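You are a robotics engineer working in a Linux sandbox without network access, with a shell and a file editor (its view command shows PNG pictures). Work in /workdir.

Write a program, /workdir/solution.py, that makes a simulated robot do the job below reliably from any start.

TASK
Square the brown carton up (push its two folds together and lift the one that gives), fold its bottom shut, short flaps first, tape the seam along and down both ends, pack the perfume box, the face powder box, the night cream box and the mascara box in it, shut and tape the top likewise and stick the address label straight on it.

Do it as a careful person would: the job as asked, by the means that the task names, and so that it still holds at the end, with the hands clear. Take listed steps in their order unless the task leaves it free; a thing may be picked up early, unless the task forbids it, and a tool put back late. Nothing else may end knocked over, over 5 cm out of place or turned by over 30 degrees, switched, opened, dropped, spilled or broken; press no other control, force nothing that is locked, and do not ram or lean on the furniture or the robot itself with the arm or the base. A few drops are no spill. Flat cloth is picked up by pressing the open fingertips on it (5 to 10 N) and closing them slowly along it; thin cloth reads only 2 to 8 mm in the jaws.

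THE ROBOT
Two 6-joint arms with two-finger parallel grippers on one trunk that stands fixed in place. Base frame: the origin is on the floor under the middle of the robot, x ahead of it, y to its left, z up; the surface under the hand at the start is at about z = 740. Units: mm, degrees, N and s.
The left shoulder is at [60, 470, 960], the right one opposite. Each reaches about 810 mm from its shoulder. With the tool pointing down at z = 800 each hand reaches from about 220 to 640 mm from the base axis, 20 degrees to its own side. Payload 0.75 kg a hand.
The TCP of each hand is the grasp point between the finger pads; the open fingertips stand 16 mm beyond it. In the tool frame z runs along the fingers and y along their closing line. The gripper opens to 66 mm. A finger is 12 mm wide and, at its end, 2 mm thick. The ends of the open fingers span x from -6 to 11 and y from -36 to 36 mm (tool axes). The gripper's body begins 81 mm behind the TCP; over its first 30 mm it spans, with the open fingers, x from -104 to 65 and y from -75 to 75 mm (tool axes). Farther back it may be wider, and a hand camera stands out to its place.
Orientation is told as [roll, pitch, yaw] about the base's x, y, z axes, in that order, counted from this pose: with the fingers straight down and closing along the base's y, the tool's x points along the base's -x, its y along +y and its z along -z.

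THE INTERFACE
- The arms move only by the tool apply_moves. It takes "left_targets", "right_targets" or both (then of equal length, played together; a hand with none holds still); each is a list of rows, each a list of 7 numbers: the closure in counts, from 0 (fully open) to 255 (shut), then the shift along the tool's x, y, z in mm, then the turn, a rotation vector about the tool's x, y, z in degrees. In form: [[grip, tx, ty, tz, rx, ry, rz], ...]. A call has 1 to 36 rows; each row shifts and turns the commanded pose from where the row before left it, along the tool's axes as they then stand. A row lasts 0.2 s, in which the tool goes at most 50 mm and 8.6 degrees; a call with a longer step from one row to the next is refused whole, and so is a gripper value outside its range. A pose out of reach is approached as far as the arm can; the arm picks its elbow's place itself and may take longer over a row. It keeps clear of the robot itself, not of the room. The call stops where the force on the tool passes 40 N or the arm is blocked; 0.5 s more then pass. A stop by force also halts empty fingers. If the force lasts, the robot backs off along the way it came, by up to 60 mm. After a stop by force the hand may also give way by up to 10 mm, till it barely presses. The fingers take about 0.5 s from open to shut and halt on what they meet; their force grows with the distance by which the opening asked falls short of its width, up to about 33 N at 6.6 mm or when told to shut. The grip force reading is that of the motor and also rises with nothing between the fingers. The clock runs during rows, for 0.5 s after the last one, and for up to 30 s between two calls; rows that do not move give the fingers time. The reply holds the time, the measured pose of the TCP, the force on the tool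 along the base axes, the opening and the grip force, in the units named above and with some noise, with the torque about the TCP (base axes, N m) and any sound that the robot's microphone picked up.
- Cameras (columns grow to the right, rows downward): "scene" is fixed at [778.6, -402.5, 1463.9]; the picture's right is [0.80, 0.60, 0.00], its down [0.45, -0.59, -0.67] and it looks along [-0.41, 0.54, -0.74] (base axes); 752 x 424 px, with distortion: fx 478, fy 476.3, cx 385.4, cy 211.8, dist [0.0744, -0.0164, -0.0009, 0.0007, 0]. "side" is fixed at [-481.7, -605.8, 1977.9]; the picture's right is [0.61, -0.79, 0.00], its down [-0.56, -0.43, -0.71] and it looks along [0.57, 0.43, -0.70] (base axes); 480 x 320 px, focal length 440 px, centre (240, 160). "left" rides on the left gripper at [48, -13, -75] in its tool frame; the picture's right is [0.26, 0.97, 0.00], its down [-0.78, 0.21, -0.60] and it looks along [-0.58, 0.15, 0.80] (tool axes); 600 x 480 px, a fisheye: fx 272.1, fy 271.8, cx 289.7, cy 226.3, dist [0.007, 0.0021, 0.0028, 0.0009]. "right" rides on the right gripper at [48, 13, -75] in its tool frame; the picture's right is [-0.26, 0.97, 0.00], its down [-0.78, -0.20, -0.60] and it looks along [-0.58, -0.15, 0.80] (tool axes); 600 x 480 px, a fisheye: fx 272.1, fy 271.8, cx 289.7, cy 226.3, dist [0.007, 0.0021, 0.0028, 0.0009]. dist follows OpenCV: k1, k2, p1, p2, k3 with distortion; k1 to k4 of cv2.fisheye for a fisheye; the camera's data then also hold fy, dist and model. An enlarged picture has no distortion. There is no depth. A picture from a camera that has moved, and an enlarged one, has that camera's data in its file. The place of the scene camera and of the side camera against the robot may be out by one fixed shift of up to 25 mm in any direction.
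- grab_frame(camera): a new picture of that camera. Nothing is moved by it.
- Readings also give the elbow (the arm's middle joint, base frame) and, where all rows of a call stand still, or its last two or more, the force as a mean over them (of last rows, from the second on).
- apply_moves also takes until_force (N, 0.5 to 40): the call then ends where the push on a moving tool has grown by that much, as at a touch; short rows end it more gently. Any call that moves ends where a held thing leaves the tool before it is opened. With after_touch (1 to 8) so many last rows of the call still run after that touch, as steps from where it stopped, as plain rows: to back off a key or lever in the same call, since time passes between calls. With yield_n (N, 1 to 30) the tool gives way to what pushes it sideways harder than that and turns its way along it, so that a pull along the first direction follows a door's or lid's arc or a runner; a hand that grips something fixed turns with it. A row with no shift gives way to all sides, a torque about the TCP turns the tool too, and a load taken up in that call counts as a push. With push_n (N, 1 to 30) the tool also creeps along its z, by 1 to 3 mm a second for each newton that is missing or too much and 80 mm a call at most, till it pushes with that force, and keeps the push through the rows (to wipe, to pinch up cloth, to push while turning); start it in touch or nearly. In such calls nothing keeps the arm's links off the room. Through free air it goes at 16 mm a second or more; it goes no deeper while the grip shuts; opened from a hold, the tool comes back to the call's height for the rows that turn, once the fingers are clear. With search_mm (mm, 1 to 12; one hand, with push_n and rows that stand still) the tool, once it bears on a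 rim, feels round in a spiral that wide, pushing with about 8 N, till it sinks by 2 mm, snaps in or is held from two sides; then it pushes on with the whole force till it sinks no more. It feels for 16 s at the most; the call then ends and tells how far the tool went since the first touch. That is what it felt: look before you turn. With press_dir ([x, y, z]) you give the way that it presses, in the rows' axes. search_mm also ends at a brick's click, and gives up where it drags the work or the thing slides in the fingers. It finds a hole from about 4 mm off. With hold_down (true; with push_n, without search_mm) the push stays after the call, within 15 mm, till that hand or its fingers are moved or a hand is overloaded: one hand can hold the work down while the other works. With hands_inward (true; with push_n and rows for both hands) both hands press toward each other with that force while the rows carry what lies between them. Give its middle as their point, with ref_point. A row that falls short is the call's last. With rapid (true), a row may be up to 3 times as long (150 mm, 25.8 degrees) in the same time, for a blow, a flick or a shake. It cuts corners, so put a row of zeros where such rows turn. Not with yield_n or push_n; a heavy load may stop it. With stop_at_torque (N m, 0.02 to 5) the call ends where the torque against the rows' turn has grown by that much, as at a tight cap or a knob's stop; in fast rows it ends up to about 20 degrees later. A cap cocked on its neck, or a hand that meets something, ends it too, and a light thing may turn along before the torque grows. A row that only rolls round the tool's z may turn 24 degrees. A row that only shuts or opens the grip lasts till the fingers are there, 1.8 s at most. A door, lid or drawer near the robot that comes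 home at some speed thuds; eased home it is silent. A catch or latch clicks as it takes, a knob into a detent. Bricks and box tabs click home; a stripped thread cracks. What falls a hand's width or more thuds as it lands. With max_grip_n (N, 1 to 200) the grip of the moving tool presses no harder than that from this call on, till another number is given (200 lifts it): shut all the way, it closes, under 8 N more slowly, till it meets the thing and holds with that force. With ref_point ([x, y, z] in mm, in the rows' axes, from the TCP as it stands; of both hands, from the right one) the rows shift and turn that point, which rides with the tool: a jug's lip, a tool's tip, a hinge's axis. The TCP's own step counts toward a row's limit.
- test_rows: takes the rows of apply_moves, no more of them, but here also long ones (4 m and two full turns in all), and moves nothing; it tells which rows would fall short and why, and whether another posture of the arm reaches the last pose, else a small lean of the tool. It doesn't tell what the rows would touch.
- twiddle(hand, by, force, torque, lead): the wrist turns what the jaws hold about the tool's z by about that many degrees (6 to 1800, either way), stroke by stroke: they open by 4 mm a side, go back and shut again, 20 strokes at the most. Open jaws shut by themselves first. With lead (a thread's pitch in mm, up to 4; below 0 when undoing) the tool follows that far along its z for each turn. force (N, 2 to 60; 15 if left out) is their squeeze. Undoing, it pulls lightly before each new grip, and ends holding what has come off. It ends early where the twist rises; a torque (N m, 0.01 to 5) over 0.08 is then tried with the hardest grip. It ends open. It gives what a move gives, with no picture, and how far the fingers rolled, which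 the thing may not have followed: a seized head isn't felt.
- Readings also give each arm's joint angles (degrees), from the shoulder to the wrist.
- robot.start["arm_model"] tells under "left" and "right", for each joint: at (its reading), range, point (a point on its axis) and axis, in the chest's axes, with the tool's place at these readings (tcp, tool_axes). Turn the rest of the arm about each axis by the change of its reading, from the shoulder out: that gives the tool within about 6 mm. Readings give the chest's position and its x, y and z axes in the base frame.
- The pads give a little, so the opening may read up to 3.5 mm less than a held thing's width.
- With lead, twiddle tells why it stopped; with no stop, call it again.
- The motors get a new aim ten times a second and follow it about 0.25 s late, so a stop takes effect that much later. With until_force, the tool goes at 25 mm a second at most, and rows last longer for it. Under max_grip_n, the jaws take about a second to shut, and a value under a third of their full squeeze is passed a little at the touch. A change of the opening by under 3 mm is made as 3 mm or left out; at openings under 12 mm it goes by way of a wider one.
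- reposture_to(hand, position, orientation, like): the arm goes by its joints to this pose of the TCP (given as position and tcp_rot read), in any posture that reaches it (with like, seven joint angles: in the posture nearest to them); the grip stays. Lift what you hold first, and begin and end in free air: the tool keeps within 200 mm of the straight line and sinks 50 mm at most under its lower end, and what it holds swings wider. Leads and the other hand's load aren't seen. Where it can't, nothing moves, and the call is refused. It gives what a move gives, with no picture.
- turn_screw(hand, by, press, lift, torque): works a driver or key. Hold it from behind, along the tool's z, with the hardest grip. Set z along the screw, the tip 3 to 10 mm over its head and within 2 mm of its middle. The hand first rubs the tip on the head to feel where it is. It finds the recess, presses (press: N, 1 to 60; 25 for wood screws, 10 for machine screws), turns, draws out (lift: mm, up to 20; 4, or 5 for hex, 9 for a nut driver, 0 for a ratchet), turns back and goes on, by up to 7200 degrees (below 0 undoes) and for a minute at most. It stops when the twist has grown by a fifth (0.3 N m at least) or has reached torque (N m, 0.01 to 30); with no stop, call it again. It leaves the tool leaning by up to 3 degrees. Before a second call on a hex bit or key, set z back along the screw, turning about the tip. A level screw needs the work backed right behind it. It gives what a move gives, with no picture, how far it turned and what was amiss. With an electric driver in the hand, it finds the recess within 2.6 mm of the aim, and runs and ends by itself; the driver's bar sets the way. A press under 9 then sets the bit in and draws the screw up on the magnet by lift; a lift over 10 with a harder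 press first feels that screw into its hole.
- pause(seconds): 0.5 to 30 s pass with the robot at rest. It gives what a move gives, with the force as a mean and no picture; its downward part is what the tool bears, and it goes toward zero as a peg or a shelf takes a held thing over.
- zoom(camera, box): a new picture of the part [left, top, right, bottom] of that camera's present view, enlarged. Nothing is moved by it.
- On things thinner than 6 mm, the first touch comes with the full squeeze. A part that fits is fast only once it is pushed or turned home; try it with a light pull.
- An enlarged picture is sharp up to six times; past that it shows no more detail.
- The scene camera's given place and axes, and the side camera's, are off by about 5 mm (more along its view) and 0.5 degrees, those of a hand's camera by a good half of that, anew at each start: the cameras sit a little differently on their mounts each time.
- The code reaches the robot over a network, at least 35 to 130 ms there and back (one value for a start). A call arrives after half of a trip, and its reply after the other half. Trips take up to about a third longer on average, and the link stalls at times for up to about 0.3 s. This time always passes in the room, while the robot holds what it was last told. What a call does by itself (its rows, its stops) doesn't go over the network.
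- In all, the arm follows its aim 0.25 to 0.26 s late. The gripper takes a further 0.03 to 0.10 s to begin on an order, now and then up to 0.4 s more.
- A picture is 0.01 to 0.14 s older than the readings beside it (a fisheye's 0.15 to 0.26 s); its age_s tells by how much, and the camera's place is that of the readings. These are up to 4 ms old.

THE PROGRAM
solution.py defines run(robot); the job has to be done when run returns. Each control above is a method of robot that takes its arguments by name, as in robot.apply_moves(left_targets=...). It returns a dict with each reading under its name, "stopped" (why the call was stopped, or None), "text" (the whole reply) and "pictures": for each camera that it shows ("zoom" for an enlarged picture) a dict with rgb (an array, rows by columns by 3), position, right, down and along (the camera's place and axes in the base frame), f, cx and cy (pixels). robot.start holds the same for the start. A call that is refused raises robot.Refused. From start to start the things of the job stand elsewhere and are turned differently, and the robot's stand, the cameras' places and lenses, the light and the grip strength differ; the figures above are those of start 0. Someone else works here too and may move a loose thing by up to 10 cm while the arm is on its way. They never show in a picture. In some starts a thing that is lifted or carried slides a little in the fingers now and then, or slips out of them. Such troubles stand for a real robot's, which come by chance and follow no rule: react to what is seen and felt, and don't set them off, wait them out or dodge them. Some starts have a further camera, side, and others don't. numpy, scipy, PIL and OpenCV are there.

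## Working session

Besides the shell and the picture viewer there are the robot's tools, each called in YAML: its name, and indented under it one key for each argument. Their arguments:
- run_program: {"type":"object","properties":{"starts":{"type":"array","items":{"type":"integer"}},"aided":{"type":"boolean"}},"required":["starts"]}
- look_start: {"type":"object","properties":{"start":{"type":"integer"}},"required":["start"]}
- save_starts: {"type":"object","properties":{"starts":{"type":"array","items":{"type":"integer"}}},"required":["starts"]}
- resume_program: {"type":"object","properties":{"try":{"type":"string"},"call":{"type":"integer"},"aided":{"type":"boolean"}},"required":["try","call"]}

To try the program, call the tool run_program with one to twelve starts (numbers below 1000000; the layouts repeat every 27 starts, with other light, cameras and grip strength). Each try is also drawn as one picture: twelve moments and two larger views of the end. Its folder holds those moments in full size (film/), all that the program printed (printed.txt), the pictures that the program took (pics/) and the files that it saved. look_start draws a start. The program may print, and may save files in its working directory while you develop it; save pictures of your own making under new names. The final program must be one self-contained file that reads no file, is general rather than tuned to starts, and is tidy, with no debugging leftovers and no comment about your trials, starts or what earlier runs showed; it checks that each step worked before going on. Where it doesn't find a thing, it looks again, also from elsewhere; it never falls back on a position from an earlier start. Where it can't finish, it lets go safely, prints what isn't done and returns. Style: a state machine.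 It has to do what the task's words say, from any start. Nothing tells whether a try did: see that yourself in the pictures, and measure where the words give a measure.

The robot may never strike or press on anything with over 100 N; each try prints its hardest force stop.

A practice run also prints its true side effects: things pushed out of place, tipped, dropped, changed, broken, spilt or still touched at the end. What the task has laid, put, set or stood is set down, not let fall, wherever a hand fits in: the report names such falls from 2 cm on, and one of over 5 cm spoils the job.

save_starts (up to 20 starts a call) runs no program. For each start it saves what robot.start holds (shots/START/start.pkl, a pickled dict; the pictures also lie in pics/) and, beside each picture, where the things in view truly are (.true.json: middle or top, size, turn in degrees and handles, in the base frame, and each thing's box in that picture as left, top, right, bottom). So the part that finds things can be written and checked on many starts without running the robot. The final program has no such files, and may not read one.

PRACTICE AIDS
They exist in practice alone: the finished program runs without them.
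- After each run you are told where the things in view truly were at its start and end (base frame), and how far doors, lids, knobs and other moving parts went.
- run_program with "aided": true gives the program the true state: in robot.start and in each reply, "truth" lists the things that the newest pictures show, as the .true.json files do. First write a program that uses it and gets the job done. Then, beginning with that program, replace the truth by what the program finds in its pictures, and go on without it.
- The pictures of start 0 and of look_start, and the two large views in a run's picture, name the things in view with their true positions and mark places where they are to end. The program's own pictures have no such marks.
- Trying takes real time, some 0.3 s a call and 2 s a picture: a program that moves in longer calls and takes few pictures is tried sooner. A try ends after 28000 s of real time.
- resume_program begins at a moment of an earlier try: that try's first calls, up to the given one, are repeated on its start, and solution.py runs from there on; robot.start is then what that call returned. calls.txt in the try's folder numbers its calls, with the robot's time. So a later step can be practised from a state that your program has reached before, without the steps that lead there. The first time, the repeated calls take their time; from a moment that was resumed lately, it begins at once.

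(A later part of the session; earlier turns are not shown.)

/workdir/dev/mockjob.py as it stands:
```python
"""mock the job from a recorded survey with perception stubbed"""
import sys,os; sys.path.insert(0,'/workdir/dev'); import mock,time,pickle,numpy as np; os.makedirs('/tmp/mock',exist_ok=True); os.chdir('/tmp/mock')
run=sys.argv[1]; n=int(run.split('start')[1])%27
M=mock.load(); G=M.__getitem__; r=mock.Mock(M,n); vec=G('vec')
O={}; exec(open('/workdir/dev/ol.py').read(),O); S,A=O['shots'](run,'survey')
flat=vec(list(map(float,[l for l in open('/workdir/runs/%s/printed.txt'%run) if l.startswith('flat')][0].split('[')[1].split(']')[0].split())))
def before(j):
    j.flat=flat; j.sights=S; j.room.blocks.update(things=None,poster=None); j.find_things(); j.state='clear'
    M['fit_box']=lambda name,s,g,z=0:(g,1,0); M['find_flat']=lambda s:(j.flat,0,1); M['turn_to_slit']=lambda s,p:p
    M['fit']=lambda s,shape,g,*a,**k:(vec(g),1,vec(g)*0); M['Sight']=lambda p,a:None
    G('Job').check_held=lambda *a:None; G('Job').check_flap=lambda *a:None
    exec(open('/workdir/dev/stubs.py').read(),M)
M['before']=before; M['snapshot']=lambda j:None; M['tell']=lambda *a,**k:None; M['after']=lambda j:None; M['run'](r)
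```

```bash
cd /workdir/dev; cat p_1cam.py p_2room.py p_3see.py
```

```text
# ---------------------------------------------------------------- cameras

class View:
    """A picture with its lens and the place it was taken from."""

    def __init__(self, picture):
        self.rgb = picture["rgb"]
        u, _, vt = np.linalg.svd(vec([picture[k] for k in ("right", "down", "along")]).T)
        self.pose = Pose(picture["position"], u @ vt)
        self.f = vec(picture["f"], picture.get("fy", picture["f"]))
        self.centre = vec(picture["cx"], picture["cy"])
        self.fisheye = picture.get("model") == "fisheye"
        self.dist = vec(list(picture.get("dist", ())) + [0] * 5)[:5]

    def bend(self, t):
        k, s = self.dist, t * t
        return 1 + s * (k[0] + s * (k[1] + s * (k[2] + s * k[3])))

    def warp(self, a, b):
        k1, k2, p1, p2, k3 = self.dist
        s = np.minimum(a * a + b * b, 2.0)
        return 1 + s * (k1 + s * (k2 + s * k3)), 2 * p1 * a * b + p2 * (s + 2 * a * a), p1 * (s + 2 * b * b) + 2 * p2 * a * b

    def project(self, points, pose=None):
        x, y, z = np.moveaxis((pose or self.pose).inv() @ points, -1, 0)
        if self.fisheye:
            r = np.hypot(x, y) + 1e-9
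            t = np.arctan2(r, z)
            scale = t * self.bend(t) / r
            a, b = x * scale, y * scale
        else:
            a, b = x / np.maximum(z, 1e-3), y / np.maximum(z, 1e-3)
            gain, da, db = self.warp(a, b)
            a, b = a * gain + da, b * gain + db
        return np.stack([a, b], -1) * self.f + self.centre

    def rays(self, pixels):
        a0, b0 = np.moveaxis((vec(pixels) - self.centre) / self.f, -1, 0)
        if self.fisheye:
            t = r = np.hypot(a0, b0) + 1e-9
            for _ in range(5):
                t = r / self.bend(t)
            d = np.stack([a0 * np.sin(t) / r, b0 * np.sin(t) / r, np.cos(t)], -1)
        else:
            a, b = a0, b0
            for _ in range(6):
                gain, da, db = self.warp(a, b)
                a, b = (a0 - da) / gain, (b0 - db) / gain
            d = np.stack([a, b, np.ones_like(a)], -1)
        return (d / np.linalg.norm(d, axis=-1, keepdims=True)) @ self.pose.R.T

    def on_level(self, pixels, z):
        d = self.rays(pixels)
        return self.pose.p + d * ((z - self.pose.p[2]) / d[..., 2:])

    def pick(self, image, pixels):
        """The image's values at these pixels."""
        p = np.asarray(pixels, np.float32)
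        grid = p.reshape(-1, p.shape[-2] if p.ndim > 1 else 1, 2)
        return cv2.remap(image, grid, None, cv2.INTER_LINEAR).reshape(p.shape[:-1] + image.shape[2:])


# ---------------------------------------------------------------- keeping clear

def shell(x0, x1, y0, y1, z0, z1, pitch=22.0):
    """Points all over the faces of a block, as balls of no size."""
    axes = [np.linspace(a, b, int(np.ceil((b - a) / pitch)) + 1) for a, b in ((x0, x1), (y0, y1), (z0, z1))]
    grid = np.stack(np.meshgrid(*axes, indexing="ij"), -1).reshape(-1, 3)
    grid = grid[((grid == grid.min(0)) | (grid == grid.max(0))).any(1)]
    return np.c_[grid, np.zeros(len(grid))]


PALM = np.vstack([shell(-24, 28, -75, 75, -111, -77), shell(20, 68, -28, 28, -98, -72),
                  shell(-104, -44, -22, 22, -152, -105), shell(-44, -20, -22, 22, -105, -85),
                  [[0, 0, -135, 32], [0, 0, -165, 32], [0, 0, -200, 38]]])


def fingers(width):
    """Balls along the edges of both fingers at this opening."""
    balls = []
    for t in np.linspace(0, 1, 5):
        for x in (-1 - 24 * t, 10 + 20 * t):
            for y in (width / 2, width / 2 + 2 + 26 * t):
                balls += [[x, y, 16 - 76 * t, 0], [x, -y, 16 - 76 * t, 0]]
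    return vec(balls)


class Block:
    """A box in the room: its middle pose and its size."""

    def __init__(self, pose, size):
        self.pose, self.size = pose, vec(size)

    def distance(self, points):
        d = np.abs((points - self.pose.p) @ self.pose.R) - self.size / 2
        return np.linalg.norm(np.maximum(d, 0), axis=-1) + np.minimum(d.max(-1), 0)


class Group:
    """Blocks taken as one thing."""

    def __init__(self, blocks):
        self.blocks = blocks

    def distance(self, points):
        return np.min([block.distance(points) for block in self.blocks], 0)


def placed(pose, balls):
    return np.c_[pose @ balls[:, :3], balls[:, 3]]


def balls_of(blocks):
    return np.vstack([placed(b.pose, shell(*np.outer(b.size, (-0.5, 0.5)).ravel())) for b in blocks])


def swept(poses, width=0.0):
    """Balls of the hand at all these poses."""
    hand = np.vstack([PALM, fingers(width)])
    return np.vstack([placed(pose, hand) for pose in poses])


def thinned(balls, pitch=12.0):
    return balls[np.unique(np.round(balls / pitch), axis=0, return_index=True)[1]]


def gap(thing, balls):
    return (thing.distance(balls[:, :3]) - balls[:, 3]).min()


class Room:
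    """What the arms have to keep clear of, and ways round it."""

    def __init__(self, rig):
        self.rig = rig
        self.blocks = {"table": Block(Pose((700, 0, TABLE - 50)), (1000, 3000, 100)),
                       "deck": Block(Pose((-122, 0, 738)), (600, 3000, 200))}
        self.carried = {arm: np.zeros((0, 4)) for arm in rig.arms}
        self.random = np.random.default_rng(0)

    def body(self, arm, q, width=None):
        """The arm, its hand and what it carries, as balls (x, y, z, radius)."""
        pose, joints, _ = arm.chain(q)
        width = (66 if arm.grip < 200 else arm.width) if width is None else width
        hand = np.vstack([PALM, fingers(width), self.carried[arm]])
        t = np.linspace(0, 1, 8)[:, None]
        links = np.vstack([joints[1] + (joints[2] - joints[1]) * t[4:], joints[2] + (joints[4] - joints[2]) * t])
        return np.vstack([placed(pose, hand), np.c_[links, np.full(len(links), 36.0)]])

    def gaps(self, arm, q, width=None, other=None, but=()):
        """The distance from the arm at these joint angles to each thing, and to the balls of the other arm."""
        balls = self.body(arm, q, width)
        gaps = {name: gap(block, balls) for name, block in self.blocks.items() if name not in but}
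        if other is not None:
            gaps["other arm"] = (cdist(balls[:, :3], other[:, :3]) - balls[:, 3:] - other[:, 3]).min() - 8
        return gaps

    def free(self, balls, but=("table",)):
        """The least distance from these balls to a thing."""
        Room.worst = min((gap(block, balls), name) for name, block in self.blocks.items() if name not in but)[1]  # DEV
        return min(gap(block, balls) for name, block in self.blocks.items() if name not in but)

    def partner(self, arm):
        other = self.rig.right if arm is self.rig.left else self.rig.left
        return self.body(other, other.q_goal)

    def clearance(self, arm, qs, width=None, other=None, but=()):
        return min(min(self.gaps(arm, q, width, other, but).values()) for q in qs)

    def route(self, arm, goal, width=None, margin=30.0):
        """Joint angles to pass on a free way to the goal."""
        other, start = self.partner(arm), arm.q_goal
        ends = [self.gaps(arm, q, width, other) for q in (start, goal)]

        def free(q):
            away = [np.abs(q - end).max() for end in (start, goal)]
            gaps = self.gaps(arm, q, width, other)
            if abs(q[4]) < STRETCHED + 2 and gaps["other arm"] < 110 and away[0] > 15:
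                return False
            return all(d >= min(margin, *(e[name] - 4 + 0.4 * a for e, a in zip(ends, away))) for name, d in gaps.items())

        def joined(a, b):
            n = int(np.abs((b - a) * (1, 1, 1, 0.5, 0.5, 0.3)).sum() / 2.5) + 2
            return all(free(a + t * (b - a)) for t in self.random.permutation(np.linspace(0, 1, n)))

        if joined(start, goal):
            return [goal]
        trees = [[start]], [[goal]]
        for attempt in range(600):
            spread = vec(20, 25, 25, 30, 30, 30) * min(1.5, 0.3 + attempt / 60)
            q = start + self.random.random() * (goal - start) + spread * self.random.normal(size=6)
            q = np.clip(q, arm.limits[:, 0] + 8, arm.limits[:, 1] - 8)
            tcp = arm.fk(q).p
            if not (150 < tcp[0] < 680 and tcp[2] < 1300 and abs(q[0]) < 85 and free(q)):
                continue
            links = []
            for tree in trees:
                near = sorted(tree, key=lambda way: np.abs(way[-1] - q).sum())[:3]
                links.append(next((way for way in near if joined(way[-1], q)), None))
            if links[0] and links[1]:
                return links[0][1:] + [q] + links[1][::-1]
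            for tree, way in zip(trees, links):
                if way:
                    tree.append(way + [q])
        raise Trouble("no free way for the %s arm" % arm.name)

    def travel(self, arm, q, grip=None):
        """Take the arm to these joint angles without touching anything."""
        for tries_left in (2, 1, 0):
            try:
                for stop in self.route(arm, q, None if grip is None else 66):
                    self.rig.swing(arm, stop, grip)
                return
            except Stopped as why:
                print("travel", arm.name, why, arm.q, stop)  # DEV
                if not tries_left or (len(self.carried[arm]) and arm.width < 0.8):
                    raise

    def choose(self, arm, paths, width=None, but=(), enough=15.0):
        """Of several paths, the first that is clear enough, or the clearest: (its number, joint angles, clearance)."""
        best = None
        for rank, ways in enumerate(paths):
            if not all(arm.slack(pose) > 8 for pose in ways):
                continue
            for qs in arm.entries(dense(ways)):
                room = self.clearance(arm, qs, width, None, but)
                score = min(room, enough) - 0.3 * rank - 0.004 * np.abs(qs[0] - arm.q_goal).sum() - 2 * (qs[0, 4] < 0)
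                if best is None or score > best[0]:
                    best = score, rank, qs, room
            if best and best[3] > enough - 0.3 * rank:
                break
        if best is None:
            raise Trouble("the %s arm does not reach %s" % (arm.name, paths[0][-1].p.round()))
        return best[1:]

    def enter(self, arm, paths, grip, but=("carton", "table")):
        """Go to the beginning of the best of these paths; returns its number."""
        rank, qs, room = self.choose(arm, paths, None if grip is None else 66 * (1 - grip / 255), but)
        print("   enter", arm.name, rank, qs[0].round(), qs[-1].round(), round(room))  # DEV
        if room < -4:
            raise Trouble("no room for the %s hand" % arm.name)
        self.travel(arm, qs[0], grip)
        return rank


# ---------------------------------------------------------------- seeing

ANY = (-9, 9)
COLOURS = {    # ranges of warmth, greenness and brightness, as logarithms against the table's
    "table": ((-0.1, 0.1), (-0.05, 0.05), (-0.9, 0.35)),
    "card": ((0.55, 1.6), (-0.1, 0.2), (-1.6, 9)),
    "purple": ((-0.15, 0.33), (-9, -0.25), (-2, 9)),
    "pink": ((0.25, 0.75), (-0.55, -0.08), (-0.8, 9)),
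    "blue": ((-9, -0.25), (-0.25, 0.02), (-2, 9)),
    "grey": ((0.11, 0.5), (-0.1, 0.06), ANY),
    "dark": ((-0.4, 0.6), (-0.2, 0.2), (-9, -0.6)),
    "white": ((0.13, 0.45), (-0.08, 0.05), (0.1, 9)),
    "red": ((0.75, 9), (-9, -0.22), (-2, 9)),
    "orange": ((1.02, 9), (-0.2, 0.4), (-1.6, 9))}
CORNERS = vec([(x, y, z) for x in (-0.5, 0.5) for y in (-0.5, 0.5) for z in (-0.5, 0.5)])
EDGES = np.array([(i, i | bit) for i in range(8) for bit in (1, 2, 4) if not i & bit])


def corners(blocks):
    return np.vstack([b.pose @ (CORNERS * b.size) for b in blocks])


def hits(blocks, eye, points):
    """Which of the rays from the eye through these points meet a block."""
    met = np.zeros(len(points), bool)
    for b in blocks:
        start, way = (eye - b.pose.p) @ b.pose.R, (points - eye) @ b.pose.R + 1e-9
        t = (b.size / 2 * vec(-1, 1)[:, None, None] - start) / way
        met |= np.maximum(t.min(0).max(1), 0) < t.max(0).min(1)
    return met


class Sight(View):
    """A hand camera's picture, sorted by colour; its place follows the arm's calibration."""

    def __init__(self, picture, arm):
        super().__init__(picture)
        self.arm, self.q, self.mount = arm, arm.q, arm.reading.inv() @ self.pose
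        self.rgb = cv2.GaussianBlur(self.rgb.astype(np.float32), (0, 0), 0.7)
        tone = np.log(self.rgb + 4) @ np.float32([[1, -0.5, 1 / 3], [0, 1, 1 / 3], [-1, -0.5, 1 / 3]])
        bluish = cv2.inRange(tone, (-0.5, -0.04, 4.3), (-0.13, 0.09, 5.6)) > 0
        if bluish.mean() > 0.02:
            arm.table_tone = np.median(tone[bluish], 0)
        self.tone = tone - arm.table_tone.astype(np.float32)
        self.masks = {}
        self.hidden = np.zeros(self.rgb.shape[:2], np.uint8)
        for finger in (fingers(arm.width)[side::2, :3] for side in (0, 1)):
            outline = cv2.convexHull(np.int32(self.project(finger, self.mount)))
            cv2.polylines(cv2.fillConvexPoly(self.hidden, outline, 1), [outline], True, 1, 12)
        self.place()

    def place(self):
        mount = self.mount.turned(self.arm.skew[3:], self.mount.p).shifted(self.arm.skew[:3])
        self.pose = self.arm.fk(self.q + self.arm.offset) @ mount

    def mask(self, colour):
        """1 where the picture has this colour; "not table" is all but the table."""
        if colour.startswith("not "):
            return 1 - self.mask(colour[4:])
        if colour not in self.masks:
            self.masks[colour] = np.float32(cv2.inRange(self.tone, *zip(*COLOURS[colour])) > 0)
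        return self.masks[colour]

    def shows(self, colour, points):
        return self.pick(self.mask(colour), self.project(points))

    def rim(self, blocks, pitch):
        """Points on the blocks' outline as seen from here: (corner, corner, share) and the outward directions."""
        c = corners(blocks)
        ends = (EDGES + 8 * np.arange(len(blocks))[:, None, None]).reshape(-1, 2)
        counts = (np.linalg.norm(c[ends[:, 0]] - c[ends[:, 1]], axis=1) / pitch).astype(int)
        a, b = np.repeat(ends, counts, axis=0).T
        t = np.concatenate([(np.arange(n) + 0.5) / max(n, 1) for n in counts])[:, None]
        points = c[a] + t * (c[b] - c[a])
        side = np.cross(c[b] - c[a], points - self.pose.p)
        side /= np.linalg.norm(side, axis=1, keepdims=True) + 1e-9
        met = [hits(blocks, self.pose.p, points + d * side) for d in (-0.2, 0.2)]
        keep = met[0] != met[1]
        keep[keep] = ~hits(blocks, self.pose.p, points[keep] + (5 * np.where(met[0], 1, -1)[:, None] * side)[keep])
        return a[keep], b[keep], t[keep], (np.where(met[0], 1, -1)[:, None] * side)[keep]


class Match:
    """The edges that a picture shows near the outline of some blocks."""

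    def __init__(self, sight, blocks, colour, reach, pitch=5.0, behind="table"):
        a, b, t, outward = sight.rim(blocks, pitch)
        c = corners(blocks)
        points = c[a] + t * (c[b] - c[a])
        self.sight, self.doubts = sight, 0
        self.a, self.b, self.t, self.pixels, self.normals = a[:0], b[:0], t[:0], np.zeros((0, 2)), np.zeros((0, 2))
        if not len(a):
            return
        pixels = sight.project(points)
        per_mm = sight.project(points + outward) - pixels
        along = sight.project(points + 1e-3 * (c[b] - c[a])) - pixels
        normal = along[:, ::-1] * (1, -1) / (np.linalg.norm(along, axis=1, keepdims=True) + 1e-12)
        scale = np.sum(per_mm * normal, 1, keepdims=True)
        normal, scale = normal * np.sign(scale), np.abs(scale) + 1e-6
        steps = np.linspace(-1, 1, 41)
        line = pixels[:, None] + (np.maximum(reach * scale, 2.5) * steps)[..., None] * normal[:, None]

        def beside(image, px):
            return sight.pick(image, line + px * normal[:, None])

        inside, outside = beside(sight.mask(colour), -2.5), beside(sight.mask(behind), 3)
        step = np.linalg.norm(beside(sight.rgb, -1) - beside(sight.rgb, 1), axis=-1)
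        strength = step * (inside > 0.5) * (outside > 0.5) * (1 - 0.5 * steps ** 2)
        best = strength.argmax(1)
        near = step ** 4 * (np.abs(line - line[np.arange(len(a)), best][:, None]).max(-1) < 1.6) + 1e-9
        size = sight.rgb.shape[1::-1]
        seen = np.all((line[:, [0, -1]] > 4) & (line[:, [0, -1]] < vec(size) - 4), axis=(1, 2))
        seen &= sight.pick(sight.hidden, pixels) == 0
        found = seen & (strength.max(1) > 12)
        self.doubts = np.sum(seen & ~found & (beside(sight.mask(behind), -3)[:, 20] > 0.5))
        if not colour.startswith("not "):
            self.doubts += np.sum(seen & ~found & (beside(sight.mask(colour), 3)[:, 20] > 0.5))
        self.a, self.b, self.t = a[found], b[found], t[found]
        self.pixels = (np.sum(line * near[..., None], 1) / near.sum(1, keepdims=True))[found]
        self.normals = (normal / scale)[found]

    def misses(self, c):
        """How far, in mm, the outline of blocks with these corners lies outside the edges found."""
        return np.sum((self.sight.project(c[self.a] + self.t * (c[self.b] - c[self.a])) - self.pixels) * self.normals, 1)


def softened(misses, scale):
    """Residuals in which what lies far off counts little."""
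    return np.sign(misses) * scale * np.sqrt(np.log1p((misses / scale) ** 2))


def fit(sights, shape, guess, spread, colour, reaches=(10, 6, 3), pitch=5.0, behind="table"):
    """Fit the numbers of shape(numbers), a list of blocks, to the pictures.

    Returns them, the share of the visible outline that agrees, and their standard errors."""
    x, guess, spread = vec(guess), vec(guess), vec(spread)
    for reach in reaches:
        matches = [Match(s, shape(x), colour, reach, pitch, behind) for s in sights]

        def residuals(x):
            c = corners(shape(x))
            return np.concatenate([softened(m.misses(c), reach / 3) / 3 for m in matches] + [(x - guess) / spread])

        result = least_squares(residuals, x, x_scale=spread, diff_step=None, max_nfev=8, xtol=1e-4, ftol=1e-3)
        x = result.x
    misses = np.abs(np.concatenate([m.misses(corners(shape(x))) for m in matches]))
    share = np.sum(misses < 2.2) / (len(misses) + sum(m.doubts for m in matches) + 3)
    return x, share, np.sqrt(np.diag(np.linalg.inv(result.jac.T @ result.jac)))


def scan(score, origin, pitch, size, yaws=range(0, 180, 6), ring=10.0):
    """The best place (x, y, yaw) and its worth for a rectangle on a map that is high inside it and low round it."""
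    n = int(np.hypot(*size) / 2 / pitch + ring / pitch) + 1
    grid = np.stack(np.meshgrid(*[np.arange(-n, n + 1) * pitch] * 2, indexing="ij"), -1)
    best = (-np.inf, None)
    for yaw in yaws:
        out = (np.abs(grid @ rot(yaw * EZ)[:2, :2]) - vec(size) / 2).max(-1)
        inner, band = out < 0, (out > 2) & (out < 2 + ring)
        worth = cv2.filter2D(score, -1, np.float32(inner / inner.sum() - 0.5 * band / band.sum()), borderType=cv2.BORDER_CONSTANT)
        at = np.unravel_index(worth.argmax(), worth.shape)
        if worth[at] > best[0]:
            best = worth[at], vec(*(vec(origin[:2]) + pitch * vec(at)), yaw)
    return best[1], best[0]


def level(origin, extent, pitch, z):
    """A level grid of points."""
    x, y = np.meshgrid(*[o + np.arange(0, e, pitch) for o, e in zip(origin, extent)], indexing="ij")
    return np.stack([x, y, np.full_like(x, z)], -1)


def lying(x, z=TABLE):
    """The pose of (x, y, yaw) at this height."""
    return Pose((x[0], x[1], z), rot(x[2] * EZ))


def place_of(pose):
    """The (x, y, yaw) of a level pose."""
    return vec(*pose.p[:2], np.degrees(np.arctan2(pose.R[1, 0], pose.R[0, 0])))


def solid(sights, points, views=1):
    """1 at the points through which fewer than so many pictures show the table."""
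    return np.float32(sum(s.shows("table", points) > 0.9 for s in sights) < views)


# ---------------------------------------------------------------- the carton

LENGTH, WIDTH, FLAP, CARD, SLIT = 200.0, 140.0, 70.0, 4.0, 6.0
LONG_HINGE, SHORT_HINGE = 46.0, 42.0      # from the middle of a wall to the hinges of its flaps


def carton_blocks(pose, shear=90.0, up=(0, 0, 0, 0), down=(0, 0, 0, 0)):
    """The walls and flaps of the carton; its x runs along the long walls and its z along the tube.

    The flaps' angles go round it: right (-y), far (+x), left, near."""
    slant = vec(cosd(shear), sind(shear), 0) * WIDTH / 2
    hinges = [-EX * LENGTH / 2 - slant, EX * LENGTH / 2 - slant, EX * LENGTH / 2 + slant, -EX * LENGTH / 2 + slant]
    blocks = []
    for i, (a, b) in enumerate(zip(hinges, hinges[1:] + hinges[:1])):
        along, length, half = unit(b - a), (LENGTH, WIDTH)[i % 2], (LONG_HINGE, SHORT_HINGE)[i % 2]
        wall = pose @ Pose((a + b) / 2, np.stack([along, cross(EZ, along), EZ], 1))
        blocks.append(Block(wall @ Pose((0, -1.7, 0)), (length, CARD, 2 * half)))
        for end, angle in ((1, up[i]), (-1, down[i])):
            flap = wall @ Pose((0, 0, end * half), rot(-end * angle * EX))
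            blocks.append(Block(flap @ Pose((0, -1.7, end * FLAP / 2)), (length - SLIT, CARD, FLAP)))
    return blocks


def lying_middle(pose, shear):
    """The middle of the carton that lies on a long wall, bottom flaps toward -x, upper long wall toward -y."""
    return pose @ Pose((0, WIDTH / 2 * (1 - cosd(shear)), 3.7 + WIDTH / 2 * sind(shear)), np.stack([EY, -EZ, -EX], 1))


def flat_carton(pose, shear=2.0):
    return carton_blocks(lying_middle(pose, shear), shear)
```

```bash
cd /workdir/dev; cat p_4scout.py; cat pr.sh mk.sh mj.sh; ls ../runs | tail -5; ls ../runs/077_start6; ls ../runs/077_start6/film
```

```text
# ---------------------------------------------------------------- finding things

BOXES = {"perfume box": ("purple", vec(80, 46, 34)), "night cream box": ("blue", vec(50, 50, 36)),
         "face powder box": ("pink", vec(54, 54, 24)), "mascara box": ("grey", vec(85, 24, 22))}
LABEL, LABEL_Z = vec(40, 60, 0.2), TABLE + 75.5      # its x points off the feeder
GUN_Z = TABLE + 29      # the gun's frame: at its handle, x toward the nose, z up as it lies
AREA = vec(200, -560), vec(640, 1280)      # the part of the table that is mapped: corner and extent
PARK = vec(0, -20, 100, 0, 80, 0)
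SURVEY = [(30, 60, 150), (30, 120, 120), (45, 90, -30), (45, 120, -30), (15, 150, -90),      # tilt, azimuth, roll
          (30, 150, -150), (30, -150, 180), (45, 180, 30)]
BESIDE = [(400, 320, 20, 150), (570, 320, 20, 150), (460, 500, 20, -150), (430, 580, 10, 180, -80), (620, 580, 15, 180, -80)]
MISFIT = vec(1, 0.7, 0.8, 2, 1.2, 4, 2, 2, 2, 0.25, 0.25, 0.25)      # usual size of joint offsets and camera skew


def find_flat(sight):
    """The flat carton in a single picture: (x, y, yaw), the edges found and the share of them that agrees."""
    points = level(*AREA, 6.0, TABLE + 8)
    guess, _ = scan(sight.shows("card", points) - sight.shows("table", points), AREA[0], 6.0, (230, 340), ring=25)

    def shape(x):
        return flat_carton(lying(x, TABLE + x[3]) @ Pose(R=rot((x[4], x[5], 0))))

    x, share, _ = fit([sight], shape, np.r_[guess, 0, 0, 0], (20, 20, 8, 15, 4, 4), "card", (20, 12, 6, 3))
    return x[:3], Match(sight, shape(x), "card", 3), share


def turn_to_slit(sights, place):
    """Of the two ways round of the flat carton, the one whose dark slits the pictures show."""
    line = vec([(x, 30, 8) for x in (-105, -90, -75, -60, 60, 75, 90, 105)])
    across = line[:, None] + np.arange(-5, 6)[:, None] * EY

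    def darkness(yaw):
        shades = [s.pick(s.tone, s.project(lying((*place[:2], yaw)) @ across))[..., 2] for s in sights]
        return np.median([np.ptp(shade, axis=1) for shade in shades])

    return vec(*place[:2], wrap(max((place[2], place[2] + 180), key=darkness)))


def calibrate(arms, sights):
    """Find the arms' joint offsets and camera skews from pictures of the flat carton.

    Returns the carton's place and, for each picture, the share of its outline that agrees."""
    places, matches, _ = zip(*[find_flat(s) for s in sights])
    yaws = vec(places)[:, 2]
    middle = min(yaws, key=lambda yaw: np.abs(wrap(yaws - yaw, 180)).sum())
    place = vec(*np.median(places, 0)[:2], middle)
    same_way = np.abs(wrap(yaws - middle)) < 90

    def settle(p):
        for arm, misfit in zip(arms, p[3:].reshape(2, 12) * MISFIT):
            arm.offset, arm.skew = np.split(misfit, 2)
        for s in sights:
            s.place()
        return [corners(flat_carton(lying(place + p[:3] + (0, 0, turn)))) for turn in (180, 0)]

    def residuals(p, scale):
        ways = settle(p)
        return np.concatenate([softened(m.misses(ways[int(way)]), scale) / 2.5 for m, way in zip(matches, same_way)] + [p[3:]])

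    p = np.zeros(27)
    for scale in (3.0, 1.5, 1.0):
        p = least_squares(residuals, p, args=(scale,), max_nfev=15).x
        settle(p)
        place, p[:3] = turn_to_slit(sights, place + p[:3]), 0
        shape, same_way = flat_carton(lying(place)), np.ones(len(sights), bool)
        matches = [Match(s, shape, "card", 3) for s in sights]
    return place, vec([np.sum(np.abs(m.misses(corners(shape))) < 1.5) / (len(m.a) + m.doubts + 10) for m in matches])


def table_ends(sights):
    """The x of the table's near edge and the y of its left end."""
    floor = level(*AREA, 4.0, TABLE)
    bare = solid(sights, floor, 2) == 0
    near = np.percentile(bare[:, np.abs(floor[0, :, 1]) < 400].argmax(0), 25)
    left = np.percentile(bare[int(near) + 5:int(near) + 80, ::-1].argmax(1), 15)
    return AREA[0][0] + 4 * near, floor[0, -1, 1] - 4 * left


def wall_beyond(end):
    return Block(Pose((500, end + 115, 1000)), (2000, 200, 1000))


class Clutter:
    """All else on the table: what no picture could see through."""

    PITCH, LOW = 8.0, 112.0

    def __init__(self, sights, known, edge, end):
        floor = level(*AREA, self.PITCH, TABLE)
        taken = (solid(sights, floor, 2) > 0) & (floor[..., 0] > edge + 12) & (floor[..., 1] < end - 12)
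        for block in known:
            taken &= block.distance(floor * (1, 1, 0) + (0, 0, block.pose.p[2])) > 6 + 0.4 * block.size[2]
        taken, height = binary_opening(taken, np.ones((2, 2))), np.zeros(taken.shape)
        for z in np.arange(8, self.LOW + 1, 8):
            taken &= solid(sights, floor + z * EZ, 2) > 0
            height[taken] = z + 4
        for i in range(1, len(height)):      # what is taller, like the poster, leans back
            height[i, taken[i]] = np.maximum(height[i - 1] + 2.4 * self.PITCH, 80)[taken[i]]
        self.height = height
        filled = height[..., None] > np.arange(0, 400, self.PITCH)
        self.field = np.float32(distance_transform_edt(~filled) - distance_transform_edt(filled) - 0.5 + filled) * self.PITCH

    def distance(self, points):
        cells = (points - (*AREA[0], TABLE)) / self.PITCH
        beyond = np.linalg.norm(cells - np.clip(cells, 0, vec(self.field.shape) - 1), axis=-1)
        return map_coordinates(self.field, np.moveaxis(cells, -1, 0), order=1, mode="nearest") + beyond * self.PITCH


def box_block(name, place, z=TABLE):
    size = BOXES[name][1]
    return Block(lying(place, z + size[2] / 2), size)


def fit_box(name, sights, guess, z=TABLE):
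    """Fit a box that stands on the table or, higher up, on the carton."""
    ground = "table" if z == TABLE else "card"
    return fit(sights, lambda x: [box_block(name, x, z)], guess, (10, 10, 15), "not " + ground, (9, 5, 3), 4.0, ground)


def find_box(name, sights, others, area):
    """Search the pictures for a box; returns its place and the share of its outline that agrees."""
    colour, size = BOXES[name]
    points = level(*area, 3.0, TABLE + size[2] / 2)
    votes = np.mean([s.shows(colour, points) for s in sights], 0)
    body = solid(sights, points) * (1 - solid(sights, points + (size[2] / 2 + 32) * EZ))
    for block in others:
        body *= block.distance(points * (1, 1, 0) + (0, 0, block.pose.p[2])) > 4
    score, best = body * (0.3 + np.minimum(2 * votes, 1)), (None, 0.0)
    for _ in range(3):
        guess, _ = scan(np.float32(score), area[0], 3.0, size[:2])
        place, share, _ = fit_box(name, sights, guess)
        inside = box_block(name, place).distance(points) < 0
        if votes[inside].sum() > 0.1 * inside.sum() and share > best[1]:
            best = place, share
        if best[1] > 0.75:
            break
        score[box_block(name, guess).distance(points) < 5] = 0
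    return best


def fit_label(sights, guess, z=LABEL_Z, reaches=(8, 5, 3)):
    return fit(sights, lambda x: [Block(lying(x, z), LABEL)], guess, (8, 8, 10), "white", reaches, 3.0, "not white")


def feeder_block(label):
    return Block(lying(label, TABLE + 38) @ Pose((-66, 0, 0)), (110, 120, 76))


def find_label(sights, area):
    """Search the pictures for the label that hangs over the feeder's edge."""
    points = level(*area, 3.0, LABEL_Z)
    white, dark = (np.mean([s.shows(colour, points) for s in sights], 0) for colour in ("white", "dark"))
    score = np.float32((white - 0.5 * dark) * solid(sights, points) * (1 - solid(sights, points + 45 * EZ)))
    best = None, 0.0
    for _ in range(4):
        guess, _ = scan(score, area[0], 3.0, LABEL[:2])
        score[Block(lying(guess, LABEL_Z), LABEL).distance(points) < 15] = 0
        place, share, _ = fit_label(sights, guess)
        for way in (place, place + (0, 0, 180)):
            body = feeder_block(way).pose @ level((-40, -45), (81, 91), 10.0, 10)
            if solid(sights, body, 2).mean() > 0.9 and share > best[1]:
                best = way, share
    return best


def gun_reds(pose):
    """The red parts of the tape gun: its rounded handle and the hub of its roll."""
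    handle = [Block(pose @ Pose((4, 0, 0)), (128, *section)) for section in ((21.5, 23), (17, 31), (10, 34))]
    return handle + [Block(pose @ Pose((127, 27.2, 25), rot(a * EZ)), (75.6, 15, 0.5)) for a in np.arange(0, 180, 22.5)]


def gun_blocks(pose):
    return [Block(pose @ Pose((4, 0, -6)), (130, 24, 46)), Block(pose @ Pose((127, 27, 0)), (108, 108, 58)),
            Block(pose @ Pose((205, -10, 0), rot(-45 * EZ)), (100, 45, 58))]


def fit_gun(sights, guess, reaches=(10, 6, 3)):
    return fit(sights, lambda x: gun_reds(lying(x, GUN_Z)), guess, (10, 10, 6), "red", reaches, 4.0, "not red")


def find_gun(sights, area):
    """Search the pictures for the red hub, then for the handle beside it."""
    def redness(points):
        votes = vec([s.shows("red", points) for s in sights]).sum(0)
        return np.float32(votes / (votes + 0.5 + 3 * sum(s.shows("table", points) for s in sights)))

    hub, _ = scan(redness(level(*area, 4.0, GUN_Z + 25)), area[0], 4.0, (64, 64), (0,))
    places = [place_of(lying((*hub[:2], yaw)) @ Pose((-127, -27, 0))) for yaw in range(0, 360, 3)]
    handle = level((-55, -6), (115, 13), 6.0, 5)
    return fit_gun(sights, max(places, key=lambda x: redness(lying(x, GUN_Z) @ handle).mean()))[:2]


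class Scout:
    """Takes the hand cameras to where they see."""

    def __init__(self, rig, room):
        self.rig, self.room = rig, room

    def shot(self, arm):
        self.rig.note(self.rig.robot.pause(seconds=0.5))
        return Sight(self.rig.robot.grab_frame(camera=arm.name)["pictures"][arm.name], arm)

    @staticmethod
    def looking(arm, target, distance, tilt, azimuth, roll):
        """The tool pose whose camera looks at the target past the fingertips; angles count toward the arm's own side."""
        away = rot(arm.side * azimuth * EZ) @ vec(sind(tilt), 0, cosd(tilt))
        back = rot(arm.side * roll * EZ) @ ((arm.points[1] - target) * (1, 1, 0))
        return Pose(target + distance * away, tool_axes(-away, x=back) @ rot(16 * EY)) @ Pose((-48, 13 * arm.side, 75))

    def look(self, arm, target, distance, tilt, azimuth, roll=0):
        """A picture of the target from about there, as a list; it is empty if the arm cannot get there."""
        other = self.room.partner(arm)
        for lean, swing, spin in sorted(product((0, 12, -12, 24), (0, 20, -20, 45, -45), (0, 30, -30, 70, -70)),
                                        key=lambda change: np.abs(change) @ (2, 1.5, 1)):
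            for q in arm.postures(self.looking(arm, vec(target), distance, tilt + lean, azimuth + swing, roll + spin)):
                if 20 < q[4] < 120 and q[1] < 56 and np.abs(q[[3, 5]]).max() < 165 and self.room.clearance(arm, [q], 66, other) > 25:
                    self.room.travel(arm, q, 0)
                    return [self.shot(arm)]
        return []

    def look_round(self, arms, target, views, distance=300):
        """Pictures of the target by these arms, one after the other, each of which ends parked."""
        sights = []
        self.park(*arms)
        for arm in arms:
            for view in views:
                sights += self.look(arm, target, distance, *view)
            self.park(arm)
        return sights

    def park(self, *arms):
        for arm in arms:
            if np.abs(arm.q_goal - PARK).max() > 5:
                self.room.travel(arm, PARK)

    def survey(self):
        """Pictures from all round the flat carton, and of the table to both sides."""
        self.park(*self.rig.arms)
        round_carton, beside, middle = [], [], None
        for arm in self.rig.arms:
            for x, y, *view in BESIDE[:5 if arm.side > 0 else 3]:
                beside += self.look(arm, (x, y * arm.side, TABLE), 340, *view)
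            for x, y in ((440, 60), (520, 0), (400, 200)) if middle is None else ():
                found = [find_flat(s) for s in self.look(arm, (x, y * arm.side, TABLE), 340, 25, 110)]
                if found and found[0][2] > 0.6:
                    middle = vec(*found[0][0][:2], TABLE)
                    break
            if middle is None:
                raise Trouble("the flat carton is not to be seen")
            for view in SURVEY:
                round_carton += self.look(arm, middle, 285, *view)
            self.park(arm)
        return round_carton, beside
#!/bin/bash
# pr.sh [n]: print what the newest n runs printed
cd /workdir; for d in $(ls -dt runs/*/ | head -${1:-1} | tac); do echo "### $d"; grep -v '^-----' $d/printed.txt | cut -c1-${W:-220}; done
#!/bin/bash
# mk.sh < experiment : builds solution.py from the parts, the harness and stdin
cd /workdir; cat dev/core.py $(ls dev/p_*.py 2>/dev/null) dev/harness.py - > solution.py; python3 -m py_compile solution.py
#!/bin/bash
# mj.sh run : mock the current solution.py (checks that need physics are disabled)
cd /workdir; cp solution.py /tmp/keep.py; sed -i 's/if closer < 12:/if False:/' solution.py; python3 dev/mockjob.py $1 2>&1 | cut -c1-200; cp /tmp/keep.py solution.py
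074_start12
074_start6
075_start6
076_start6
077_start6
calls.txt
film
film.png
pics
printed.txt
shots.pkl
snap_151.job
snap_151.key
snap_168.job
snap_168.key
snap_192.job
snap_192.key
snap_209.job
snap_209.key
snap_227.job
snap_227.key
snap_228.job
snap_228.key
snap_251.job
snap_251.key
snap_280.job
snap_280.key
snap_309.job
snap_309.key
snap_327.job
snap_327.key
snap_340.job
snap_340.key
snap_355.job
snap_355.key
snap_373.job
snap_373.key
snap_386.job
snap_386.key
snap_404.job
snap_404.key
snap_417.job
snap_417.key
snap_435.job
snap_435.key
snap_455.job
snap_455.key
snap_468.job
snap_468.key
solution.py
00_184s.png
01_218s.png
02_273s.png
03_320s.png
04_379s.png
05_428s.png
06_488s.png
07_575s.png
08_637s.png
09_704s.png
10_836s.png
11_890s.png
```

```bash
cd /workdir; dev/pr.sh; ls runs/077_start6/pics | head -80
```

```text
### runs/077_start6/
restored (np.float64(0.44690998656596703), '/workdir/runs/076_start6/snap_118.key', 118, 202.5)
== clear (call 118, 202 s)
   enter left 4 [ 16.  45.  60.   3.  60. -13.] [ 16.  58.  53.   3.  55. -13.] 28
   box night cream box [0. 0. 0.] 0.0
   search night cream box [728.6 309.9  57.6] 0.9852216748768473
   enter left 12 [  6.  43.  78.  42.  26. -59.] [  9.  61.  56.  34.  28. -49.] 21
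   box night cream box [ 0.5 -0.1 -0.4] 0.96
   best [385.  360.   21.3] [ 84. 235.  18.  39.  27.] gun
   enter left 0 [ 39.  13. 142. -89.  36. 141.] [  39.   24.  141. -102.   36.  158.] 44
== clear (call 151, 253 s)
   enter right 0 [ 51.  21. 104.  -1.  40.   3.] [ 51.  35. 100.  -1.  30.   3.] 49
   box mascara box [-2.8  1.2 -0.4] 0.95
   enter right 0 [ 59.  49.  60.   9.  58. -35.] [ 59.  53.  61.  10.  53. -36.] 92
== clear (call 168, 282 s)
   enter left 0 [ 56.  37.  72.  -0.  71. -34.] [ 56.  45.  76.  -0.  59. -34.] 93
   box mascara box [-1.9  1.8 -0.3] 0.86
   best [310.  510.  -70.9] [ 16. 327.  24.  16.  17.] perfume box
   enter left 0 [ -8.   4. 141.  -0.  35. -79.] [ -8.  14. 142.  -0.  25. -79.] 24
== clear (call 192, 323 s)
   enter right 0 [ 41.   7. 126.  14.  35. -42.] [ 43.  23. 124.  21.  21. -49.] 56
   box face powder box [-3.8  2.4 -1.1] 0.96
   enter right 0 [ 59.  49.  60.   9.  59. -35.] [ 59.  53.  61.  10.  53. -36.] 92
== clear (call 209, 349 s)
   enter left 0 [ 56.  37.  72.  -0.  71. -34.] [ 56.  45.  76.  -0.  59. -34.] 93
   box face powder box [-0.3  2.2 -0.7] 0.76
   best [325.  300.   47.3] [ 18. 265.  17.  17.  23.] night cream box
   enter left 0 [ 32.  12. 128.   0.  40.  79.] [ 32.  20. 128.   0.  32.  79.] 25
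== clear (call 227, 381 s)
  T  [470. 100. 720.] hd -11.2 up 0.00 bb=0 bt=0 bw=178 fb=0 ft=0 lb=0 lt=0 lw=2
== drag (call 230, 382 s)
   carton [481.1  95.1  78.9] 0.99 [0.4 0.3 0.2]
   enter left 0 [ 37.  29. 102.  -1.  35.   4.] [32. 42. 86.  1. 37. -2.] 73
   enter right 1 [46. 54. 56.  2. 42. -3.] [52. 48. 78. -4. 26.  7.] 14
   enter left 0 [ 37.  28. 102.  -1.  34.   4.] [33. 41. 87.  1. 37. -2.] 72
   enter right 1 [46. 53. 59.  2. 40. -4.] [52. 47. 80. -4. 25.  7.] 14
  T  [563.  88. 733.] hd -39.8 up -0.19 bb=0 bt=0 bw=178 fb=0 ft=0 lb=0 lt=0 lw=2 rb=0
== drag (call 253, 428 s)
   carton [566.2  84.5  58.6] 0.99 [0.4 0.4 0.2]
   enter left 0 [29. 46. 69.  1. 50. -5.] [ 38.  32. 105.  -3.  27.   7.] 66
   enter right 1 [41. 61. 43.  3. 48. -7.] [52. 45. 83. -7. 24. 12.] 5
   enter left 0 [ 44.  23. 113.  -3.  30.   9.] [35. 39. 91.  1. 34. -3.] 56
   enter right 0 [48. 59. 44.  1. 63. -3.] [57. 48. 74. -2. 43.  7.] 39
   enter left 0 [ 38.  27. 105.  -1.  33.   2.] [34. 37. 97.  1. 32. -2.] 66
   enter right 0 [51. 47. 67. -1. 51.  2.] [48. 58. 54.  0. 53. -2.] 35
  T  [484.  85. 749.] hd -76.7 up 0.09 bb=0 bw=178 fb=0 ft=0 lb=0 lt=0 lw=2 rb=0 rw=2
== drag (call 282, 488 s)
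   carton [482.4  77.4   9. ] 0.99 [0.2 0.4 0.1]
   enter left 0 [35. 34. 91. -1. 39.  2.] [31. 36. 99.  1. 31. -3.] 73
   enter right 0 [47. 54. 54.  0. 58. -2.] [49. 64. 41. -0. 60.  2.] 22
   enter left 0 [ 33.  29. 101.  -0.  35.   1.] [31. 37. 96.  0. 32. -1.] 71
   enter right 1 [48. 52. 61.  1. 39. -1.] [50. 53. 68. -1. 32.  2.] 37
   enter left 0 [31. 31. 98.  1. 36. -2.] [35. 37. 97. -1. 32.  2.] 73
   enter right 0 [49. 61. 40. -0. 65.  1.] [48. 58. 54.  0. 53. -1.] 35
  T  [474.  94. 734.] hd 72.7 up -0.39 bb=0 bt=0 bw=178 fb=0 lb=0 lt=0 lw=2 rb=0 rw=2
== drag (call 311, 544 s)
   carton [476.9  94.1  -4.6] 0.99 [0.2 0.4 0.1]
   enter left 0 [33. 32. 95.  0. 37. -1.] [34. 37. 97. -0. 32.  1.] 86
   enter right 0 [48. 56. 49.  0. 60. -0.] [48. 58. 54. -0. 53.  0.] 36
  T  [471.  91. 735.] hd 81.3 up -0.15 bb=0 bt=0 bw=178 fb=0 ft=0 lb=0 lt=0 lw=2 rb=0 rw=2
== drag (call 329, 584 s)
   carton [471.4  91.1  -4.4] 0.99 [0.2 0.4 0.1]
  T  [0. 0. 0.] hd 0.0 up 1.00 
== square (call 342, 612 s)
   enter left 0 [ 16.  31.  95.  24.  52. -93.] [   7.   44.   97.   60.   55. -130.] 17
   enter right 0 [ 37.  39.  82.  23.  47. -62.] [ 47.  58.  39.  32.  52. -52.] 2
   [349 stop: stopped in row 8 (left hand): the arm was blocked (hand on something o]
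square: stopped in row 8 (left hand): the arm was blocked (hand on something outside); the commanded pose is now the measured one
  T  [477. 111. 756.] hd 84.5 up -0.08 bw=178 fb=0 ft=0 lb=0 lt=0 lw=2 rb=0 rw=2
== drag (call 357, 637 s)
   carton [473.   97.   -4.2] 0.99 [0.2 0.4 0.1]
   enter left 0 [33. 31. 97.  0. 37. -1.] [34. 37. 97. -0. 32.  1.] 84
   enter right 0 [48. 56. 49. -0. 60.  0.] [48. 58. 54.  0. 53. -0.] 36
  T  [468.  92. 734.] hd 70.3 up -0.39 bb=0 bt=0 bw=178 fb=0 lb=0 lt=0 lw=2 rb=0 rw=2
== drag (call 375, 677 s)
   carton [471.6  90.9  -6.8] 0.99 [0.2 0.4 0.1]
  T  [0. 0. 0.] hd 0.0 up 1.00 
== square (call 388, 704 s)
   enter left 0 [ 16.  33.  92.  23.  54. -94.] [   7.   46.   93.   57.   57. -129.] 21
   enter right 0 [ 38.  37.  85.  22.  44. -59.] [ 47.  57.  42.  31.  49. -50.] 2
   square [3.7 8.8] {'rests': (np.float64(3.6743937589076427), np.float64(23.361571763151993)), 'folds': array([ 102.9, -125.8])}
   closer 60.5066397062036
square: the right arm does not reach [474. 113. 895.]
  T  [465.  88. 735.] hd 79.9 up -0.15 bb=0 bt=0 bw=178 fb=0 ft=0 lb=0 lt=0 lw=2 rb=0 rw=2
== drag (call 406, 735 s)
   carton [465.2  88.   -5.8] 0.99 [0.2 0.4 0.1]
  T  [0. 0. 0.] hd 0.0 up 1.00 
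== square (call 419, 762 s)
   enter left 0 [ 17.  32.  95.  24.  52. -93.] [   8.   45.   96.   59.   56. -130.] 16
   enter right 0 [ 38.  37.  86.  23.  44. -61.] [ 47.  55.  46.  33.  49. -52.] 2
   square [3.7 8.9] {'rests': (np.float64(3.723934756253202), np.float64(23.309497871746565)), 'folds': array([ 127.6, -121.6])}
   closer 61.91482226159076
square: the right arm does not reach [469. 127. 893.]
  T  [475.  11. 749.] hd -79.6 up 0.09 bb=0 bw=178 fb=0 ft=0 lb=0 lt=0 lw=2 rb=0 rw=2
== drag (call 437, 793 s)
   carton [473.8   2.4   6. ] 0.99 [0.2 0.4 0.1]
   enter left 0 [43. 40. 81. -2. 44.  6.] [33. 38. 94.  2. 33. -7.] 92
   enter right 0 [41. 43. 75.  2. 47. -5.] [49. 56. 57. -1. 52.  5.] 16
  T  [472.  81. 734.] hd 86.0 up -0.00 bb=0 bt=0 bw=178 lb=0 lt=0 lw=2 rb=0 rt=0 rw=2
== drag (call 457, 838 s)
   carton [470.8  88.6  -3.6] 0.99 [0.2 0.4 0.1]
  T  [0. 0. 0.] hd 0.0 up 1.00 
== square (call 470, 866 s)
   enter left 0 [ 17.  31.  96.  24.  51. -92.] [   8.   44.   98.   61.   54. -131.] 16
   enter right 0 [ 37.  39.  82.  23.  47. -64.] [ 46.  58.  40.  33.  52. -54.] 1
   square [3.3 8.7] {'rests': (np.float64(3.3143832828968627), np.float64(25.53848560135352)), 'folds': array([ 109.9, -115.2])}
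   closer 73.82190565195947
square: the right arm does not reach [472. 108. 898.]
], 6), **where)
  File "solution.py", line 1676, in press
    rig.play({arm: [hands(key, **where)[arm] for key in keys] for arm in rig.arms},
             pushes={arm: [(frame.R @ (0, -arm.side * key[1], -2.5 * (arm is left)), CORNER) for key in keys]
                     for arm in rig.arms})
  File "solution.py", line 317, in play
    angles = {arm: arm.solve(padded(track)) for arm, track in tracks.items()}
  File "solution.py", line 238, in solve
    raise Trouble("the %s arm does not reach %s" % (self.name, goal.p.round()))
<run_path>.Trouble: the right arm does not reach [472. 108. 898.]
 call 481
149_left.json
149_left.png
153_left.json
153_left.png
156_left.json
156_left.png
160_left.json
160_left.png
164_left.json
164_left.png
187_right.json
187_right.png
206_left.json
206_left.png
232_right.json
232_right.png
251_left.json
251_left.png
268_scene.json
268_scene.png
269_side.json
269_side.png
273_left.json
273_left.png
277_right.json
277_right.png
293_scene.json
293_scene.png
294_side.json
294_side.png
299_left.json
299_left.png
303_right.json
303_right.png
324_scene.json
324_scene.png
325_side.json
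325_side.png
330_left.json
330_left.png
334_right.json
334_right.png
355_scene.json
355_scene.png
356_side.json
356_side.png
361_left.json
361_left.png
365_right.json
365_right.png
374_scene.json
374_scene.png
375_side.json
375_side.png
380_left.json
380_left.png
384_right.json
384_right.png
387_scene.json
387_scene.png
388_side.json
388_side.png
402_scene.json
402_scene.png
403_side.json
403_side.png
408_left.json
408_left.png
412_right.json
412_right.png
421_scene.json
421_scene.png
422_side.json
422_side.png
427_left.json
427_left.png
431_right.json
431_right.png
434_scene.json
434_scene.png
```

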